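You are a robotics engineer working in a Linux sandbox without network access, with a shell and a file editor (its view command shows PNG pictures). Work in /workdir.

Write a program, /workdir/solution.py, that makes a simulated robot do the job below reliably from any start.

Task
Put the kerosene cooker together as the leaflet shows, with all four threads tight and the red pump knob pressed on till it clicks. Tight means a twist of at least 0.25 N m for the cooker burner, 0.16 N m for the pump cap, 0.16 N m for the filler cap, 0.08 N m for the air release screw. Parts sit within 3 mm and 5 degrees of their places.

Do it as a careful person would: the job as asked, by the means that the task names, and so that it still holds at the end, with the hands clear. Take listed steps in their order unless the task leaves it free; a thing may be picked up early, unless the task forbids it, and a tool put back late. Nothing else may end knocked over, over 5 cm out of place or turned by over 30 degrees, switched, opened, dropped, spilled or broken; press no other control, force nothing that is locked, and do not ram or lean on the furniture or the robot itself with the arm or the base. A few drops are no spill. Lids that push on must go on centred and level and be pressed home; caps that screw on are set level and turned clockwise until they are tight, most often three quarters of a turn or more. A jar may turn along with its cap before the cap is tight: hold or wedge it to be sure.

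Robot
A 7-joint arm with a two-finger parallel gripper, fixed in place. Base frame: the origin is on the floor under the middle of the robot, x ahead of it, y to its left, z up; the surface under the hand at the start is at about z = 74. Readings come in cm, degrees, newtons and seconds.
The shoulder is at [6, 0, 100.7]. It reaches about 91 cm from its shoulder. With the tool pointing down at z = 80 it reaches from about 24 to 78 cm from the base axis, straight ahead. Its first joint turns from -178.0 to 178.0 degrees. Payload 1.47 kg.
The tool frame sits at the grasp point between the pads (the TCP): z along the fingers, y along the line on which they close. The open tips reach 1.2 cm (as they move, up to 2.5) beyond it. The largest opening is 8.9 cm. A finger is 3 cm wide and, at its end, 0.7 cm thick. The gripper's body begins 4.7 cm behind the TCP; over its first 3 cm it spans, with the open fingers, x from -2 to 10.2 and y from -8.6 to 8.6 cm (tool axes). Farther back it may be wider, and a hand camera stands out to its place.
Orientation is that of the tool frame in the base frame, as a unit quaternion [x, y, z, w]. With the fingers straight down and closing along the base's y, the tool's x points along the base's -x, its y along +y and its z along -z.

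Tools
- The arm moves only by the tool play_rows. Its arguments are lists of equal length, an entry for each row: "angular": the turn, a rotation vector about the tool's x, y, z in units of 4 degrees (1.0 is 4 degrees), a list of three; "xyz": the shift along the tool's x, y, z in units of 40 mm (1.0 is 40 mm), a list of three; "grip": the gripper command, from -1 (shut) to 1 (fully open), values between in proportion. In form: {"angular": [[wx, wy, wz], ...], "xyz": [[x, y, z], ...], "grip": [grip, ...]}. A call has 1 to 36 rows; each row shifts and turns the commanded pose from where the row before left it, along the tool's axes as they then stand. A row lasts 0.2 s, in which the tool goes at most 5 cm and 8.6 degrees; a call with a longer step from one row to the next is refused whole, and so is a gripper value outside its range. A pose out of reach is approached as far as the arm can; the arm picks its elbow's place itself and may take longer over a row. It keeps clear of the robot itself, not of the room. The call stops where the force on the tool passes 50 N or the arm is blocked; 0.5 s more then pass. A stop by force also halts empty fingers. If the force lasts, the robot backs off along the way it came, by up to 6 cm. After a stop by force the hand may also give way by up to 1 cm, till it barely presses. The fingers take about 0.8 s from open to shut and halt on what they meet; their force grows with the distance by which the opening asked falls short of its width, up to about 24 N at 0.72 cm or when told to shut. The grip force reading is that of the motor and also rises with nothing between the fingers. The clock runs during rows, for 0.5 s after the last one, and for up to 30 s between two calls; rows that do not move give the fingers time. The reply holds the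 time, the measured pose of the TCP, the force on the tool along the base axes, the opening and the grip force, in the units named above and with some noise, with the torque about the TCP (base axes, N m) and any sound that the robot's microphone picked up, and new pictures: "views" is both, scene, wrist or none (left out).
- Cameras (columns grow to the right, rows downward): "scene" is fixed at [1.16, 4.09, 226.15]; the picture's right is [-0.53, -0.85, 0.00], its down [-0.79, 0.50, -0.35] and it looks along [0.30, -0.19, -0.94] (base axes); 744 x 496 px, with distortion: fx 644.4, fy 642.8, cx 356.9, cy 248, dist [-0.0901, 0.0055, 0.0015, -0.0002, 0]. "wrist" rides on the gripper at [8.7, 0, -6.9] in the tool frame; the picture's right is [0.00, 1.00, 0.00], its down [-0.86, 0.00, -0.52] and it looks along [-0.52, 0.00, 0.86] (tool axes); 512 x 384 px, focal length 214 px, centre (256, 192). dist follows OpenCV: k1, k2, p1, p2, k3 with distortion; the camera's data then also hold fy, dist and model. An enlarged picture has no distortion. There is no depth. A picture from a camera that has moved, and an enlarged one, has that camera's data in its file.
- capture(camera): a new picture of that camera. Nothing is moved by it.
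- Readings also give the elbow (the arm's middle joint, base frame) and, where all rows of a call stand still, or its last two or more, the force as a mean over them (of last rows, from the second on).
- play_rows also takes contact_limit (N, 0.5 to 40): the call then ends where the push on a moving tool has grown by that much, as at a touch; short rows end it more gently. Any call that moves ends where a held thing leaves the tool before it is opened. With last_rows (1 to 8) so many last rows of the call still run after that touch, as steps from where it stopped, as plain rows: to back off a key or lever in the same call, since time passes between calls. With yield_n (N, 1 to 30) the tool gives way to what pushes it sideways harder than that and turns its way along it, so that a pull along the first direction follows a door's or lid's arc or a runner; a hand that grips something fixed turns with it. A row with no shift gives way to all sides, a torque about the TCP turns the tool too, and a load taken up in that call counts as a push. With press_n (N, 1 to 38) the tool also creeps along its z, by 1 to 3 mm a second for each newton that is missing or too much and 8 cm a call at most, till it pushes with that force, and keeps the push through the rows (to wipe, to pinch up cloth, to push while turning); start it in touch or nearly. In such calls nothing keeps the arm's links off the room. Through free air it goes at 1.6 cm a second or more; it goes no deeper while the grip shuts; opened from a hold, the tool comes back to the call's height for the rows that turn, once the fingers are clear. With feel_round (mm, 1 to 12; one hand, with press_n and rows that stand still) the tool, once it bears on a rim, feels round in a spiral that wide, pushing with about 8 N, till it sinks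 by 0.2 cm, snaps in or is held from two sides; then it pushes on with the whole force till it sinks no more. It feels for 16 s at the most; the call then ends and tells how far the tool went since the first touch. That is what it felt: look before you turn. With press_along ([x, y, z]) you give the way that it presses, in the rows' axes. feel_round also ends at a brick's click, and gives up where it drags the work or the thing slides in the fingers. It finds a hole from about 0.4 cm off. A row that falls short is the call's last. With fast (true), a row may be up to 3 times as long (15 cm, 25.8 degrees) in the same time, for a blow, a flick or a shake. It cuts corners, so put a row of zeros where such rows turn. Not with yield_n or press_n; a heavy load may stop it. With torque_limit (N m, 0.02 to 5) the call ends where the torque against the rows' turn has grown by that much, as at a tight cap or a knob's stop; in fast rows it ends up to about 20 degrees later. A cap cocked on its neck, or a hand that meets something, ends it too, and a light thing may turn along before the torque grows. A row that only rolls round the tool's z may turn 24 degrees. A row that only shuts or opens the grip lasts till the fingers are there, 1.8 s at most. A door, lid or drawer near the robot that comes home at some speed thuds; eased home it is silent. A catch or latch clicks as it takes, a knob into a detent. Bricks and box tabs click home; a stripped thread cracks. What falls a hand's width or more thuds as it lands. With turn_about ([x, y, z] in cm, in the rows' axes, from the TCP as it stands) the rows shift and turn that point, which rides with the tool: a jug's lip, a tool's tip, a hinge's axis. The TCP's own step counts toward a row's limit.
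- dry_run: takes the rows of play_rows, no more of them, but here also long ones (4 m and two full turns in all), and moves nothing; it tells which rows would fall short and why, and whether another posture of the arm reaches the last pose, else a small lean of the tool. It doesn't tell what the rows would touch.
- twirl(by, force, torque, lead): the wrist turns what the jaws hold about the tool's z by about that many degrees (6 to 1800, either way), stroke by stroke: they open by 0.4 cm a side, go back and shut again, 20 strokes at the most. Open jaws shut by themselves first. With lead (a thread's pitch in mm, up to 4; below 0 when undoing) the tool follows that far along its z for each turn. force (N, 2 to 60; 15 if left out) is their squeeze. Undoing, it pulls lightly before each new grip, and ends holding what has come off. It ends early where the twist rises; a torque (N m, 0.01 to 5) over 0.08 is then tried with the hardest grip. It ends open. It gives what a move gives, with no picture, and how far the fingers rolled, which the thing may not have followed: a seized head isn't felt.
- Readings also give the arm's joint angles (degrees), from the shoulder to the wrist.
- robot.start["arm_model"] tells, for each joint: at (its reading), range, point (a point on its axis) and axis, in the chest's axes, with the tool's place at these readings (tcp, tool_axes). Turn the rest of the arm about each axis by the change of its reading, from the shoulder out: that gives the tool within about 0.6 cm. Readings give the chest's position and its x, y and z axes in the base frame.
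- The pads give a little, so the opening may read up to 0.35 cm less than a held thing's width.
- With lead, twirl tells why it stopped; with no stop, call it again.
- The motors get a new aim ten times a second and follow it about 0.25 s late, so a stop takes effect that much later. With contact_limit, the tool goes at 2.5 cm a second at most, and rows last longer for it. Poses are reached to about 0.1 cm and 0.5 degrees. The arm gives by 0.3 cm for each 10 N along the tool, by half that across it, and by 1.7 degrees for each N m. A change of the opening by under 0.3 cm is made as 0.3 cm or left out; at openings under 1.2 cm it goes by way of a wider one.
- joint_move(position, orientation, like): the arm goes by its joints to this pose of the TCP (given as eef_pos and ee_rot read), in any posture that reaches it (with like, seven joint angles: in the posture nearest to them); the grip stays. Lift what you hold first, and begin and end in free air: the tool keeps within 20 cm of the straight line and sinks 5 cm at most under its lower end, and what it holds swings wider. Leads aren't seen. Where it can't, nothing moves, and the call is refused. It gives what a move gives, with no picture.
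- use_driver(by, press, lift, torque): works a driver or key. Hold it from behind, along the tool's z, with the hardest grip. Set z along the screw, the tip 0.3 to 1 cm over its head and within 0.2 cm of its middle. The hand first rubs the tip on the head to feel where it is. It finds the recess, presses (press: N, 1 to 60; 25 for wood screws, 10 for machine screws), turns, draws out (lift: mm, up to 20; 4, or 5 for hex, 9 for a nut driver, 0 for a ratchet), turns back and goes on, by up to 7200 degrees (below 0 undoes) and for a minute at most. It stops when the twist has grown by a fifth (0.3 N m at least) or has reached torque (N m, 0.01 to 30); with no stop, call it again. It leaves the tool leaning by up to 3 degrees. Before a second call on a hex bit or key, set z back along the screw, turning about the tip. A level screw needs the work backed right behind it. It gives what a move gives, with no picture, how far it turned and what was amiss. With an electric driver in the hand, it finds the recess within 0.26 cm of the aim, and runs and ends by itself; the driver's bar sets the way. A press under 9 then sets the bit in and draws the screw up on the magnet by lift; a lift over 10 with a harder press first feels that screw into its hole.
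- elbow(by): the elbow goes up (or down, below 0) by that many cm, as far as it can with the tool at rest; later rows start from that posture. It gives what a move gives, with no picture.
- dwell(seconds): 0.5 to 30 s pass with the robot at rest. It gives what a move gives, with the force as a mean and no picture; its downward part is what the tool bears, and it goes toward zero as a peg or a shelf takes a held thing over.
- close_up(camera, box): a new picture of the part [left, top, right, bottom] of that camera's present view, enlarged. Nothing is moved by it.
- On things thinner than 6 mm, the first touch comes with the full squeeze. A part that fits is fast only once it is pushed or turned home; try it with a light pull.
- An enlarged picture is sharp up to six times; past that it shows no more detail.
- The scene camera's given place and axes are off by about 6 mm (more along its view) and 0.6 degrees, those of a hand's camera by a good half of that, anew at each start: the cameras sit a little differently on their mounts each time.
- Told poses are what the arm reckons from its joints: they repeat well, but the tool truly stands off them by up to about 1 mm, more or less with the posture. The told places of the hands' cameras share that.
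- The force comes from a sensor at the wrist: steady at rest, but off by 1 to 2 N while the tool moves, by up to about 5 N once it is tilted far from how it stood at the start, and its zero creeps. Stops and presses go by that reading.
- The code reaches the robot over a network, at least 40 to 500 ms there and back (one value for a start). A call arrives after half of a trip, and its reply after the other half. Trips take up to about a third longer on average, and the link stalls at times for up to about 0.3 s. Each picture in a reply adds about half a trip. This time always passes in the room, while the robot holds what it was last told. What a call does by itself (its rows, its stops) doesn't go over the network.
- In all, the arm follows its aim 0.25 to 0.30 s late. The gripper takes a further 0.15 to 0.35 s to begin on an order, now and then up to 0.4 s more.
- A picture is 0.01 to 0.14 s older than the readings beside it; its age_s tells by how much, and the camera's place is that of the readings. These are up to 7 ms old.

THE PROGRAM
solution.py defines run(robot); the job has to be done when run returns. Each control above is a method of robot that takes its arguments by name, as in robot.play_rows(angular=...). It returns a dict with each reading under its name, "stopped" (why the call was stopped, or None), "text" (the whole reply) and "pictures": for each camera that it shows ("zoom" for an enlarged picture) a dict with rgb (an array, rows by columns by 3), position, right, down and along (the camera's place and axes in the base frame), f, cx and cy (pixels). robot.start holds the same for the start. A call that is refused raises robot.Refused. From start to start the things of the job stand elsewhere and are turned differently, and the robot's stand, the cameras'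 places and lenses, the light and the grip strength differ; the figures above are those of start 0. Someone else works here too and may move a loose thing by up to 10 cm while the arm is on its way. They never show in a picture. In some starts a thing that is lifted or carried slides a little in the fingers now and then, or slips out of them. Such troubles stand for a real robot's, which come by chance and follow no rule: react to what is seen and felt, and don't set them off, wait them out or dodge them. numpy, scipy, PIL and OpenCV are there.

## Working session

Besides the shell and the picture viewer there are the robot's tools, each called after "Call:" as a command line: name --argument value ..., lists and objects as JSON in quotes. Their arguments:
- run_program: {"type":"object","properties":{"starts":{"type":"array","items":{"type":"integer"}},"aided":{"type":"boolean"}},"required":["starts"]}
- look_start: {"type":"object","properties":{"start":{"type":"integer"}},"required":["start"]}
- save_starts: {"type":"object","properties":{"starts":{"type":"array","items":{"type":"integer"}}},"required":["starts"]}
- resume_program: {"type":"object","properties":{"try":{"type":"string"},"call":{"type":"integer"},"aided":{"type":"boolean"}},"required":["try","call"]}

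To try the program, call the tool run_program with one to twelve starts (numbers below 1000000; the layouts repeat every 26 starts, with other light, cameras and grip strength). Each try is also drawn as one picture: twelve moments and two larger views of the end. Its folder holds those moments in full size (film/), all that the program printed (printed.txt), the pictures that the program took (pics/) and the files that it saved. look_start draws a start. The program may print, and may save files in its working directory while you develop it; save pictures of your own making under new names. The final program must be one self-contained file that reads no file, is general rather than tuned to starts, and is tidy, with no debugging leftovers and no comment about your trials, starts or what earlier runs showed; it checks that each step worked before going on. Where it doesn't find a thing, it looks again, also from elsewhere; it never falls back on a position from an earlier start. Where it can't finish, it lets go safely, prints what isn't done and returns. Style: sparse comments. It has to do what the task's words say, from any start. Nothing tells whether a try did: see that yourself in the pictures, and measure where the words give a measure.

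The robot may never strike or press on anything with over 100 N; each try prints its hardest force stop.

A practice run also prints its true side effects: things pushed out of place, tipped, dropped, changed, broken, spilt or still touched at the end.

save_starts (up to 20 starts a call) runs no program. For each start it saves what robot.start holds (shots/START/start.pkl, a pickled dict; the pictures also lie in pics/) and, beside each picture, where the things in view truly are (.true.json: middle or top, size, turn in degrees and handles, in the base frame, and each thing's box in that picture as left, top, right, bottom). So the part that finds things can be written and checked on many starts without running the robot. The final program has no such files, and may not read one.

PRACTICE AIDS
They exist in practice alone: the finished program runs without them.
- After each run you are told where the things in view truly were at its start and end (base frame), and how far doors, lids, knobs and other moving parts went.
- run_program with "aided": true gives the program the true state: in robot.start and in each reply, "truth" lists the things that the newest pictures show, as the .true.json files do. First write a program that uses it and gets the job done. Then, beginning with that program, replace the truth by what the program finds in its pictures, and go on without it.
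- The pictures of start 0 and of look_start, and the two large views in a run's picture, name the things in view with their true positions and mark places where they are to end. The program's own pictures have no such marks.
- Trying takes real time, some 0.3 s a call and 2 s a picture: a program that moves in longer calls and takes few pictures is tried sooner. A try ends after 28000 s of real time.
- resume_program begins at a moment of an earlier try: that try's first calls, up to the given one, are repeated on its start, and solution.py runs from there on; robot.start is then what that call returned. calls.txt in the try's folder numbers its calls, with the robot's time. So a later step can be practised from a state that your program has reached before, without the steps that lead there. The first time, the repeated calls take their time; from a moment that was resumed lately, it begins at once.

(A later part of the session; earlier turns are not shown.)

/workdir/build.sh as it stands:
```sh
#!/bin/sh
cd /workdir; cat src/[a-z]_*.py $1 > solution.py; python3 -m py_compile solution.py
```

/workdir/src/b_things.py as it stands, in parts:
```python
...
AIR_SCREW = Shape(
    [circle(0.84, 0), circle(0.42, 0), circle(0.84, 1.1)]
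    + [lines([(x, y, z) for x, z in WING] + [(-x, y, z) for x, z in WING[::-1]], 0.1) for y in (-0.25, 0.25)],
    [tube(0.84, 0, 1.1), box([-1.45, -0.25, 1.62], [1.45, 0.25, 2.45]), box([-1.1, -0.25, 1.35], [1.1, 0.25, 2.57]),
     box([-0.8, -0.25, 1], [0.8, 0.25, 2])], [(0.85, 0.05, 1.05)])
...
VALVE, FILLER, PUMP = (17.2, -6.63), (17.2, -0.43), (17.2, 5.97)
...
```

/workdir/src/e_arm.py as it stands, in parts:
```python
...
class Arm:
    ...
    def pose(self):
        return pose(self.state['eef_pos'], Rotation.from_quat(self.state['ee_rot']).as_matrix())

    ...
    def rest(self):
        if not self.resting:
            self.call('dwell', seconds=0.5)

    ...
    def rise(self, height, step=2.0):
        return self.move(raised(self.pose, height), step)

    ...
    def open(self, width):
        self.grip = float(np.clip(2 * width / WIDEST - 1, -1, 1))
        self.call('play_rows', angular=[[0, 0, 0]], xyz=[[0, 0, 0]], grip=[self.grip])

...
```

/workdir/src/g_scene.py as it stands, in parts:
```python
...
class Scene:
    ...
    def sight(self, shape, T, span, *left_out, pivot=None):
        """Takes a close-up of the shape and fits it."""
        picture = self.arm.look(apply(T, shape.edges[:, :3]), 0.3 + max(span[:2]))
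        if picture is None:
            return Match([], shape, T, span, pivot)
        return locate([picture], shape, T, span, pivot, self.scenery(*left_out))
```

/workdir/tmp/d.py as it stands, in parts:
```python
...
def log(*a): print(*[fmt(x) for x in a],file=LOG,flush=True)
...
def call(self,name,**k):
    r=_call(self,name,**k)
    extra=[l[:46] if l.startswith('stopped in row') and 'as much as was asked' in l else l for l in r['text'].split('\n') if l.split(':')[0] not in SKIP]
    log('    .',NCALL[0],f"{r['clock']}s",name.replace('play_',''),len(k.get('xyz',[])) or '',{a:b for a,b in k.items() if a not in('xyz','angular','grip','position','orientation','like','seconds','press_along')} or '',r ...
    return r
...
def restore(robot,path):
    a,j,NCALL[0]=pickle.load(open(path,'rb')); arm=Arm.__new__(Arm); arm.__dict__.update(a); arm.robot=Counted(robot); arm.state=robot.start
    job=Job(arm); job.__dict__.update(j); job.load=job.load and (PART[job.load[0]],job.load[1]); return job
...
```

```bash
cd /workdir; cut -c1-250 runs/015_start4/log.txt
```

```text
[-17.9, -8.7, -1.2, 139.0, 0.3, 49.6, 5.0]
    . 474 901.5s rows 7 {'torque_limit': 0.05} [43.32, -12.9, 89.56] F [-2.6, -2.0, 0.4] M [-0.15, 0.09, 0.04] o 0.5 26.2  
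    . 475 903.0s rows 1  [43.45, -12.83, 89.55] F [-0.64, -0.7, -0.21] M [0.03, 0.02, 0.03] o 4.21 0.0  
    . 476 905.4s rows 8  [43.48, -12.78, 89.57] F [0.4, -0.1, -0.7] M [0.02, 0.05, 0.02] o 4.21 0.0  
    . 477 907.1s rows 1  [43.37, -12.75, 89.56] F [-0.86, 0.43, -0.07] M [0.02, 0.06, 0.01] o 0.5 26.4  
    . 478 908.2s dwell   [43.37, -12.75, 89.56] F [-2.14, 0.87, -0.12] M [0.0, 0.09, 0.0] o 0.5 26.6  
    . 479 913.4s rows 18 {'torque_limit': 0.05} [43.33, -12.91, 89.49] F [-2.3, -2.7, -0.1] M [-0.17, 0.1, 0.04] o 0.5 26.4  
89.0
    . 480 914.6s dwell   [43.33, -12.91, 89.49] F [-2.42, -2.57, -0.22] M [-0.19, 0.12, 0.04] o 0.5 26.7  
    . 481 916.3s rows 1  [43.44, -12.83, 89.61] F [-0.54, -1.15, -1.09] M [0.06, 0.04, 0.02] o 4.21 0.0  
    . 482 918.6s rows 8  [43.5, -12.77, 89.6] F [0.3, -0.1, -0.6] M [0.02, 0.03, 0.02] o 4.21 0.1  
    . 483 920.3s rows 1  [43.41, -12.75, 89.56] F [-1.03, 0.1, -0.16] M [0.08, 0.05, 0.02] o 0.5 26.6  
    . 484 921.5s dwell   [43.41, -12.75, 89.56] F [-2.36, 0.37, -0.04] M [0.06, 0.02, 0.02] o 0.5 26.9  
    . 485 927.8s rows 18 {'torque_limit': 0.05} [43.33, -12.92, 89.52] F [-2.4, -2.7, -0.5] M [-0.21, 0.04, 0.03] o 0.5 26.1  
89.0
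    . 486 928.9s dwell   [43.33, -12.92, 89.52] F [-2.53, -2.56, -0.38] M [-0.19, 0.04, 0.04] o 0.5 26.0  
    . 487 930.4s rows 1  [43.46, -12.81, 89.61] F [-0.67, -0.91, -0.76] M [0.08, -0.05, 0.01] o 4.21 0.1  
    . 488 932.7s rows 8  [43.48, -12.85, 89.61] F [0.1, 0.1, -0.3] M [-0.01, -0.01, 0.03] o 4.21 0.0  
    . 489 934.3s rows 1  [43.39, -12.77, 89.56] F [-1.06, 0.55, -0.23] M [-0.01, 0.01, 0.01] o 0.5 26.2  
    . 490 935.4s dwell   [43.39, -12.77, 89.56] F [-2.53, 0.95, -0.3] M [-0.01, 0.02, 0.03] o 0.5 26.7  
    . 491 940.9s rows 18 {'torque_limit': 0.05} [43.36, -12.9, 89.5] F [-2.8, -2.1, -0.4] M [-0.16, 0.06, 0.05] o 0.5 26.5  
89.0
    . 492 942.1s dwell   [43.36, -12.9, 89.5] F [-2.73, -2.19, -0.42] M [-0.16, 0.05, 0.04] o 0.5 26.3  
    . 493 943.5s rows 1  [43.46, -12.79, 89.63] F [-0.84, -0.95, -0.83] M [0.05, -0.04, 0.03] o 4.21 0.0  
    . 494 946.1s rows 8  [43.44, -12.77, 89.59] F [-0.1, -0.2, -0.4] M [0.02, -0.03, 0.03] o 4.21 0.1  
    . 495 947.6s rows 1  [43.39, -12.77, 89.57] F [-1.08, 0.13, -0.13] M [0.05, 0.04, 0.0] o 0.5 26.3  
    . 496 948.7s dwell   [43.39, -12.77, 89.57] F [-2.39, 0.61, 0.03] M [0.03, 0.03, 0.01] o 0.5 26.7  
    . 497 955.0s rows 18 {'torque_limit': 0.05} [43.35, -12.91, 89.52] F [-2.2, -2.6, 0.0] M [-0.16, 0.07, 0.05] o 0.5 26.2  
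88.5
    . 498 956.2s dwell   [43.35, -12.91, 89.52] F [-2.05, -2.61, -0.06] M [-0.13, 0.07, 0.05] o 0.5 26.5  
    . 499 957.7s rows 1  [43.46, -12.78, 89.56] F [-0.72, -1.2, -0.71] M [0.06, -0.02, 0.03] o 4.21 0.1  
    . 500 960.0s rows 8  [43.41, -12.81, 89.55] F [0.0, -0.3, -0.5] M [0.05, -0.01, 0.03] o 4.21 0.0  
    . 501 961.5s rows 1  [43.38, -12.77, 89.59] F [-0.99, -0.14, 0.11] M [0.07, 0.03, 0.01] o 0.5 26.3  
    . 502 962.6s dwell   [43.38, -12.77, 89.59] F [-2.35, 0.41, 0.31] M [0.09, 0.03, 0.01] o 0.5 26.4  
    . 503 968.5s rows 18 {'torque_limit': 0.05} [43.33, -12.9, 89.54] F [-2.4, -2.7, -0.1] M [-0.04, 0.04, 0.03] o 0.5 26.8  
89.0
    . 504 969.7s dwell   [43.33, -12.9, 89.54] F [-2.39, -2.66, -0.11] M [-0.03, 0.05, 0.04] o 0.5 26.2  
    . 505 971.2s rows 1  [43.44, -12.83, 89.62] F [-0.53, -1.21, -0.64] M [0.03, 0.03, 0.02] o 4.21 0.1  
    . 506 973.5s rows 8  [43.44, -12.84, 89.61] F [0.0, -0.5, -0.5] M [0.07, -0.01, 0.03] o 4.21 0.0  
    . 507 975.0s rows 1  [43.39, -12.78, 89.6] F [-1.09, 0.05, 0.25] M [0.06, 0.04, 0.01] o 0.5 26.5  
    . 508 976.1s dwell   [43.39, -12.78, 89.6] F [-2.61, 0.27, 0.67] M [0.06, 0.04, 0.01] o 0.5 26.2  
    . 509 982.9s rows 18 {'torque_limit': 0.05} [43.37, -12.86, 89.54] F [-3.6, -1.5, 0.5] M [0.02, 0.0, 0.04] o 0.5 26.4  
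89.2
    . 510 984.2s dwell   [43.37, -12.86, 89.54] F [-3.76, -1.82, 0.46] M [0.04, 0.02, 0.04] o 0.5 26.0  
    . 511 985.7s rows 1  [43.49, -12.77, 89.63] F [-0.61, -0.84, -0.44] M [0.06, 0.03, 0.02] o 4.21 0.0  
    . 512 988.0s rows 8  [43.49, -12.78, 89.59] F [0.3, -0.4, -0.5] M [0.06, 0.03, 0.02] o 4.21 0.1  
    . 513 989.6s rows 1  [43.39, -12.78, 89.57] F [-0.82, -0.03, -0.31] M [0.07, 0.08, 0.0] o 0.5 26.5  
    . 514 990.8s dwell   [43.39, -12.78, 89.57] F [-2.21, 0.5, -0.13] M [0.08, 0.07, 0.01] o 0.5 25.9  
    . 515 996.3s rows 18 {'torque_limit': 0.05} [43.36, -12.87, 89.52] F [-2.0, -1.9, 0.0] M [-0.04, 0.06, 0.04] o 0.5 26.5  
89.3
    . 516 997.5s dwell   [43.36, -12.87, 89.52] F [-2.31, -2.34, -0.03] M [0.0, 0.05, 0.04] o 0.5 26.5  
    . 517 998.8s rows 1  [43.49, -12.77, 89.54] F [-0.42, -0.99, -0.44] M [0.08, 0.03, 0.02] o 4.21 0.1  
    . 518 1001.1s rows 8  [43.44, -12.78, 89.54] F [0.2, -0.3, -0.5] M [0.05, 0.02, 0.02] o 4.21 0.1  
    . 519 1002.8s rows 1  [43.37, -12.75, 89.54] F [-0.35, -0.13, -0.23] M [0.03, 0.08, 0.01] o 0.5 26.0  
    . 520 1004.0s dwell   [43.37, -12.75, 89.54] F [-1.31, 0.22, -0.31] M [0.06, 0.07, 0.02] o 0.5 26.0  
    . 521 1010.3s rows 18 {'torque_limit': 0.05} [43.35, -12.89, 89.48] F [-2.3, -2.1, -0.5] M [-0.16, 0.13, 0.04] o 0.5 26.4  
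88.6
    . 522 1011.4s dwell   [43.35, -12.89, 89.48] F [-2.36, -2.19, -0.46] M [-0.15, 0.13, 0.04] o 0.5 26.7  
    . 523 1012.9s rows 1  [43.46, -12.8, 89.6] F [-0.36, -0.83, -1.07] M [-0.02, 0.08, 0.02] o 4.21 0.0  
    . 524 1015.3s rows 8  [43.48, -12.81, 89.6] F [0.8, -0.3, -0.3] M [0.04, 0.1, 0.03] o 4.21 0.0  
    . 525 1017.0s rows 1  [43.37, -12.8, 89.57] F [-0.97, 0.26, -0.18] M [0.06, 0.04, 0.01] o 0.5 26.7  
    . 526 1018.2s dwell   [43.37, -12.8, 89.57] F [-2.51, 0.71, 0.12] M [0.05, 0.04, 0.01] o 0.5 26.6  
    . 527 1023.3s rows 18 {'torque_limit': 0.05} [43.36, -12.85, 89.5] F [-2.0, -2.0, -0.7] M [-0.21, 0.15, 0.04] o 0.5 26.4  
88.8
    . 528 1024.5s dwell   [43.36, -12.85, 89.5] F [-2.04, -2.14, -0.62] M [-0.19, 0.17, 0.04] o 0.5 26.1  
    . 529 1026.0s rows 1  [43.48, -12.77, 89.61] F [-0.42, -0.88, -1.09] M [0.03, 0.02, 0.03] o 4.21 0.1  
    . 530 1028.2s rows 8  [43.43, -12.84, 89.61] F [0.9, -0.2, -0.3] M [0.02, 0.12, 0.03] o 4.21 0.0  
    . 531 1030.0s rows 1  [43.39, -12.8, 89.62] F [-0.89, 0.05, -0.13] M [0.08, 0.1, 0.01] o 0.5 26.1  
    . 532 1031.1s dwell   [43.39, -12.8, 89.62] F [-2.44, 0.23, 0.3] M [0.05, 0.1, 0.01] o 0.5 26.5  
    . 533 1037.0s rows 18 {'torque_limit': 0.05} [43.37, -12.87, 89.56] F [-3.1, -1.8, 0.0] M [-0.15, 0.12, 0.04] o 0.5 26.4  
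88.8
    . 534 1038.2s dwell   [43.37, -12.87, 89.56] F [-3.06, -1.81, 0.05] M [-0.14, 0.14, 0.04] o 0.5 26.0  
    . 535 1039.5s rows 3  [43.37, -12.87, 89.56] F [-2.9, -2.0, 0.3] M [-0.1, 0.18, 0.03] o 0.5 26.3  
91.9
    . 536 1040.7s dwell   [43.37, -12.87, 89.56] F [-2.86, -1.99, 0.14] M [-0.12, 0.18, 0.03] o 0.5 26.6  
    . 537 1042.0s rows 3  [43.37, -12.86, 89.56] F [-3.0, -2.0, 0.6] M [0.07, 0.07, 0.03] o 0.5 26.0  
94.7
    . 538 1043.2s dwell   [43.37, -12.86, 89.56] F [-2.78, -1.96, 0.5] M [0.07, 0.1, 0.03] o 0.5 26.1  
    . 539 1044.5s rows 3  [43.37, -12.86, 89.56] F [-2.9, -1.6, 0.3] M [-0.01, 0.07, 0.03] o 0.5 26.5  
97.7
    . 540 1045.7s dwell   [43.37, -12.86, 89.56] F [-2.94, -1.49, 0.3] M [-0.03, 0.09, 0.03] o 0.5 26.0  
    . 541 1047.0s rows 3  [43.37, -12.86, 89.56] F [-2.9, -2.0, 0.0] M [0.07, 0.06, 0.04] o 0.5 26.6  
100.9
    . 542 1048.2s dwell   [43.37, -12.86, 89.56] F [-2.9, -1.91, 0.08] M [0.06, 0.08, 0.04] o 0.5 26.4  
    . 543 1049.5s rows 3  [43.37, -12.86, 89.56] F [-3.3, -1.5, 0.4] M [0.02, 0.04, 0.04] o 0.5 26.2  
103.9
    . 544 1050.7s dwell   [43.37, -12.86, 89.56] F [-3.1, -1.65, 0.33] M [0.03, 0.06, 0.04] o 0.5 26.1  
    . 545 1051.9s rows 3  [43.37, -12.86, 89.56] F [-3.1, -1.6, 0.1] M [0.02, 0.04, 0.04] o 0.5 26.2  
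106.9
    . 546 1053.3s dwell   [43.37, -12.86, 89.56] F [-3.0, -1.59, 0.11] M [0.03, 0.08, 0.04] o 0.5 26.4  
    . 547 1054.6s rows 3  [43.37, -12.86, 89.56] F [-3.2, -1.7, 0.3] M [0.03, 0.04, 0.04] o 0.5 26.3  
109.6
    . 548 1055.8s dwell   [43.37, -12.86, 89.56] F [-3.05, -1.58, 0.3] M [0.02, 0.08, 0.04] o 0.5 26.4  
    . 549 1057.1s rows 3  [43.37, -12.86, 89.56] F [-2.9, -1.7, 0.2] M [0.03, 0.09, 0.03] o 0.5 27.0  
112.6
    . 550 1058.2s dwell   [43.37, -12.86, 89.56] F [-2.88, -1.64, 0.24] M [0.0, 0.08, 0.04] o 0.5 26.2  
clock: 1058.2
eef_pos: [43.37, -12.86, 89.56]
ee_rot: [-0.404, 0.915, 0.003, 0.0]
wrist_force: [-2.9, -1.6, 0.3]
mean force: [-2.88, -1.64, 0.24]
moment: [0.0, 0.08, 0.04]
opening: 0.5
finger_force: 26.2
joint angles: [-22.4, -8.5, 3.3, 138.8, 0.9, 49.9, 112.6]
elbow: [6.91, 0.02, 130.51]
chest position: [0.0, -0.01, 100.7]
chest axes: [[1.0, 0.0, 0.0001], [0.0, 1.0, 0.0], [-0.0001, 0.0, 1.0]]
    . 551 1059.9s rows 1  [43.46, -12.79, 89.59] F [-0.56, -0.64, -0.05] M [0.03, 0.03, 0.03] o 4.21 0.1  
    . 552 1061.1s dwell   [43.46, -12.79, 89.59] F [0.45, -0.2, -0.35] M [0.03, 0.04, 0.02] o 4.21 0.1  
    . 553 1062.5s rows 3  [43.42, -12.8, 95.57] F [0.8, -0.6, -0.6] M [0.1, 0.09, 0.02] o 4.21 0.0  
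    . 554 1063.7s dwell   [43.43, -12.8, 95.55] F [0.74, -0.48, -0.63] M [0.06, 0.11, 0.02] o 4.21 0.1  
  fit 1 air screw score 0.67 n 161 x [-0.04, -0.04, -0.17, -47.56] at [43.3, -12.86, 85.33]
```

```bash
cd /workdir; cat > tmp/exp6.py <<'EOF'
def run(robot):
    job=restore(robot,'/workdir/runs/014_start4/s0473.pkl'); arm=job.arm; NCALL[0]=550
    def roll(by,step,**k):
        n=int(np.ceil(abs(by)/step))
        return arm.call('play_rows',angular=[[0,0,by/n/4]]*n,xyz=[[0,0,0]]*n,grip=[arm.grip]*n,**k)
    for i in range(10):
        arm.open(4.2); roll(-180,24); arm.open(0)
        r=roll(180,10,torque_limit=0.05); log(r['joint angles'][6])
        if r['stopped']: break
    arm.rest(); log(arm.state['joint angles'][6])
    for i in range(8):
        if abs(arm.state['moment'][2])>0.15: break
        roll(2,1); log(arm.state['joint angles'][6]); arm.rest()
    arm.open(4.2); arm.rest()
    job.load=None
    arm.rise(6); job.sight(AIR_SCREW,job.where['body']@pose([*VALVE,11.2]),[.2,.2,.6,0,0,90],'air screw')
EOF
cat tmp/devlib.py tmp/exp6.py > tmp/d.py; ./build.sh tmp/d.py
```

```text
(no output)
```

Call:
resume_program --try "015_start4" --call 550

```text
start 4: the program ran to its end; ended at 1104 s after 30 calls; force stops 0; side effects: none; picture: runs/016_start4/film.png
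truly, at the start (base frame, cm): kerosene cooker body middle [49.1, -1.7, 80.1], turned -85.0 degrees; spirit cup middle [51.7, 44.7, 74.7], turned 56.0 degrees; inner burner cap middle [30.2, 31.3, 75.2], turned -7.0 degrees; outer burner cap middle [33.8, -3.0, 75.6], turned -61.0 degrees; wind ring middle [38.3, 31.7, 75.3], turned -106.0 degrees; cooker leg middle [49.4, 36.1, 81.6], turned -92.0 degrees; cooker leg middle [49.2, 30.8, 81.6], turned -92.0 degrees; cooker leg middle [49.0, 25.4, 81.6], turned -92.0 degrees; cooker leg middle [48.8, 20.1, 81.6], turned -92.0 degrees; pan support middle [54.6, -35.5, 75.0], turned 178.0 degrees; pump plunger middle [39.8, -25.6, 79.5], turned -123.0 degrees; cooker burner middle [63.7, 37.2, 76.9], turned 97.0 degrees; pump cap middle [28.8, -21.5, 74.7], turned 158.0 degrees; pump knob middle [32.5, -43.6, 75.0], turned -6.0 degrees; filler cap middle [40.1, -55.8, 74.8], turned 152.0 degrees; air release screw middle [38.3, -36.2, 74.7], turned -90.0 degrees
truly, at the end (base frame, cm): kerosene cooker body middle [48.9, -1.8, 80.1], turned -84.0 degrees; spirit cup middle [48.2, 5.0, 79.9], turned 17.0 degrees; outer burner cap middle [48.3, 4.9, 85.7], turned -57.0 degrees; wind ring middle [48.3, 5.0, 85.1], turned -147.0 degrees; cooker leg middle [56.4, -1.7, 82.2], turned -131.0 degrees; cooker leg middle [41.5, -3.2, 82.2], turned -145.0 degrees; cooker leg middle [54.9, 13.1, 82.2], turned -100.0 degrees; cooker leg middle [40.0, 11.7, 82.2], turned -101.0 degrees; pan support middle [48.1, 5.0, 89.0], turned -174.0 degrees; pump plunger middle [39.8, -25.6, 79.5], turned -123.0 degrees; cooker burner middle [48.2, 5.0, 82.4], turned 55.0 degrees; pump cap middle [28.8, -21.5, 74.7], turned 158.0 degrees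; pump knob middle [32.5, -43.6, 75.0], turned -6.0 degrees; filler cap middle [40.1, -55.8, 74.8], turned 152.0 degrees; air release screw middle [43.3, -12.8, 86.5], turned -22.0 degrees; wooden plunger holder middle [39.8, -25.6, 76.0], turned -123.0 degrees
```

```bash
cd /workdir; grep -v "rows 1 \|rows 8 " runs/016_start4/log.txt | cut -c1-250 | tail -32
```

```text
    . 558 1079.2s rows 18 {'torque_limit': 0.05} [43.41, -12.83, 89.52] F [0.0, 0.0, -0.1] M [0.03, 0.07, -0.02] o 0.5 26.0  ['stopped in row 7: the torque grew by the amount asked; the commanded pose is now the measured one']
-11.7
    . 559 1080.3s dwell   [43.41, -12.82, 89.52] F [0.31, 0.08, -0.25] M [0.01, 0.06, -0.01] o 0.5 26.7  
-11.7
    . 560 1081.5s rows 2  [43.41, -12.82, 89.52] F [0.0, -0.1, 0.0] M [-0.01, 0.0, 0.11] o 0.5 26.2  
-9.8
    . 561 1082.6s dwell   [43.41, -12.82, 89.52] F [0.18, -0.14, -0.11] M [-0.01, -0.01, 0.1] o 0.5 26.2  
    . 562 1083.8s rows 2  [43.4, -12.82, 89.52] F [0.7, -0.5, -0.5] M [0.04, 0.08, 0.12] o 0.5 26.2  
-7.9
    . 563 1084.9s dwell   [43.41, -12.82, 89.52] F [0.73, -0.34, -0.45] M [0.01, 0.09, 0.12] o 0.5 26.5  
    . 564 1086.0s rows 2  [43.4, -12.82, 89.52] F [0.2, -0.5, -0.2] M [0.04, 0.01, 0.13] o 0.5 26.5  
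-6.0
    . 565 1087.2s dwell   [43.4, -12.82, 89.52] F [0.15, -0.54, -0.24] M [0.04, 0.01, 0.13] o 0.5 25.9  
    . 566 1088.3s rows 2  [43.4, -12.82, 89.52] F [0.5, -0.5, -0.4] M [0.05, 0.05, 0.15] o 0.5 26.9  
-4.1
    . 567 1089.5s dwell   [43.4, -12.82, 89.52] F [0.5, -0.5, -0.42] M [0.06, 0.07, 0.14] o 0.5 26.7  
    . 568 1090.6s rows 2  [43.4, -12.83, 89.52] F [0.4, -0.2, -0.2] M [0.0, 0.02, 0.16] o 0.5 26.8  
-2.2
    . 569 1091.7s dwell   [43.4, -12.83, 89.52] F [0.41, -0.15, -0.14] M [0.0, 0.04, 0.15] o 0.5 26.4  
    . 570 1092.9s rows 2  [43.4, -12.83, 89.52] F [0.3, -0.3, -0.2] M [0.03, 0.04, 0.16] o 0.5 26.6  
0.2
    . 571 1094.0s dwell   [43.4, -12.83, 89.52] F [0.33, -0.34, -0.12] M [0.02, 0.03, 0.15] o 0.5 26.6  
    . 572 1095.2s rows 2  [43.4, -12.83, 89.52] F [0.6, -0.4, -0.1] M [0.03, 0.07, 0.17] o 0.5 26.8  
2.0
    . 573 1096.3s dwell   [43.4, -12.83, 89.52] F [0.63, -0.39, -0.11] M [0.02, 0.07, 0.15] o 0.5 26.5  
    . 574 1097.4s rows 2  [43.4, -12.83, 89.52] F [0.8, -0.4, -0.1] M [0.02, 0.1, 0.15] o 0.5 26.1  
4.0
    . 575 1098.6s dwell   [43.4, -12.83, 89.52] F [0.74, -0.42, -0.21] M [0.02, 0.1, 0.15] o 0.5 26.1  
    . 577 1101.2s dwell   [43.4, -12.83, 89.52] F [0.71, -0.26, -0.28] M [0.04, 0.08, 0.02] o 4.21 0.0  
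    . 578 1102.5s rows 3  [43.37, -12.81, 95.57] F [0.4, -0.4, -0.3] M [0.06, 0.04, 0.02] o 4.21 0.1  
    . 579 1103.7s dwell   [43.38, -12.83, 95.54] F [0.4, -0.42, -0.4] M [0.05, 0.03, 0.02] o 4.21 0.1  
  fit 1 air screw score 0.69 n 158 x [0.02, -0.03, -0.1, 62.02] at [43.36, -12.85, 85.1]
```

```bash
cd /workdir; cat > tmp/exp6.py <<'EOF'
def run(robot):
    job=restore(robot,'/workdir/runs/014_start4/s0473.pkl'); arm=job.arm; NCALL[0]=575
    def roll(by,step,**k):
        n=int(np.ceil(abs(by)/step))
        return arm.call('play_rows',angular=[[0,0,by/n/4]]*n,xyz=[[0,0,0]]*n,grip=[arm.grip]*n,**k)
    for i in range(22):
        if abs(arm.state['moment'][2])>0.6: break
        roll(3,1); log(arm.state['joint angles'][6])
    arm.open(4.2); arm.rest()
    arm.rise(6)
EOF
cat tmp/devlib.py tmp/exp6.py > tmp/d.py; ./build.sh tmp/d.py
```

```text
(no output)
```

Call:
resume_program --try "016_start4" --call 575

```text
start 4: the program ran to its end; ended at 1105 s after 5 calls; force stops 0; side effects: none; picture: runs/017_start4/film.png
truly, at the start (base frame, cm): kerosene cooker body middle [49.1, -1.7, 80.1], turned -85.0 degrees; spirit cup middle [51.7, 44.7, 74.7], turned 56.0 degrees; inner burner cap middle [30.2, 31.3, 75.2], turned -7.0 degrees; outer burner cap middle [33.8, -3.0, 75.6], turned -61.0 degrees; wind ring middle [38.3, 31.7, 75.3], turned -106.0 degrees; cooker leg middle [49.4, 36.1, 81.6], turned -92.0 degrees; cooker leg middle [49.2, 30.8, 81.6], turned -92.0 degrees; cooker leg middle [49.0, 25.4, 81.6], turned -92.0 degrees; cooker leg middle [48.8, 20.1, 81.6], turned -92.0 degrees; pan support middle [54.6, -35.5, 75.0], turned 178.0 degrees; pump plunger middle [39.8, -25.6, 79.5], turned -123.0 degrees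; cooker burner middle [63.7, 37.2, 76.9], turned 97.0 degrees; pump cap middle [28.8, -21.5, 74.7], turned 158.0 degrees; pump knob middle [32.5, -43.6, 75.0], turned -6.0 degrees; filler cap middle [40.1, -55.8, 74.8], turned 152.0 degrees; air release screw middle [38.3, -36.2, 74.7], turned -90.0 degrees
truly, at the end (base frame, cm): kerosene cooker body middle [48.9, -1.8, 80.1], turned -84.0 degrees; spirit cup middle [48.2, 5.0, 79.9], turned 17.0 degrees; outer burner cap middle [48.3, 4.9, 85.7], turned -57.0 degrees; wind ring middle [48.3, 5.0, 85.1], turned -147.0 degrees; cooker leg middle [56.4, -1.7, 82.2], turned -131.0 degrees; cooker leg middle [41.5, -3.2, 82.2], turned -145.0 degrees; cooker leg middle [54.9, 13.1, 82.2], turned -100.0 degrees; cooker leg middle [40.0, 11.7, 82.2], turned -101.0 degrees; pan support middle [48.1, 5.0, 89.0], turned -174.0 degrees; pump plunger middle [39.8, -25.6, 79.5], turned -123.0 degrees; cooker burner middle [48.2, 5.0, 82.4], turned 55.0 degrees; pump cap middle [28.8, -21.5, 74.7], turned 158.0 degrees; pump knob middle [32.5, -43.6, 75.0], turned -6.0 degrees; filler cap middle [40.1, -55.8, 74.8], turned 152.0 degrees; air release screw middle [43.3, -12.8, 86.5], turned -24.0 degrees; wooden plunger holder middle [39.8, -25.6, 76.0], turned -123.0 degrees
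```

```bash
cd /workdir; cat runs/017_start4/log.txt | paste - - | cut -c50-250 | tail -32
```

```text
F [0.4, -0.5, -0.2] M [-0.02, 0.03, 0.43] o 0.5 26.5  	5.9
 [0.6, -1.4, -0.4] M [0.05, 0.08, 0.85] o 0.65 27.8  	8.4
 [0.54, -0.58, -0.28] M [0.04, 0.06, 0.02] o 4.21 0.0  	    . 579 1103.8s dwell   [43.4, -12.82, 89.54] F [0.58, -0.3, -0.26] M [0.05, 0.07, 0.02] o 4.21 0.2  
F [0.4, -0.3, -0.2] M [0.04, 0.04, 0.02] o 4.21 0.1  	
```

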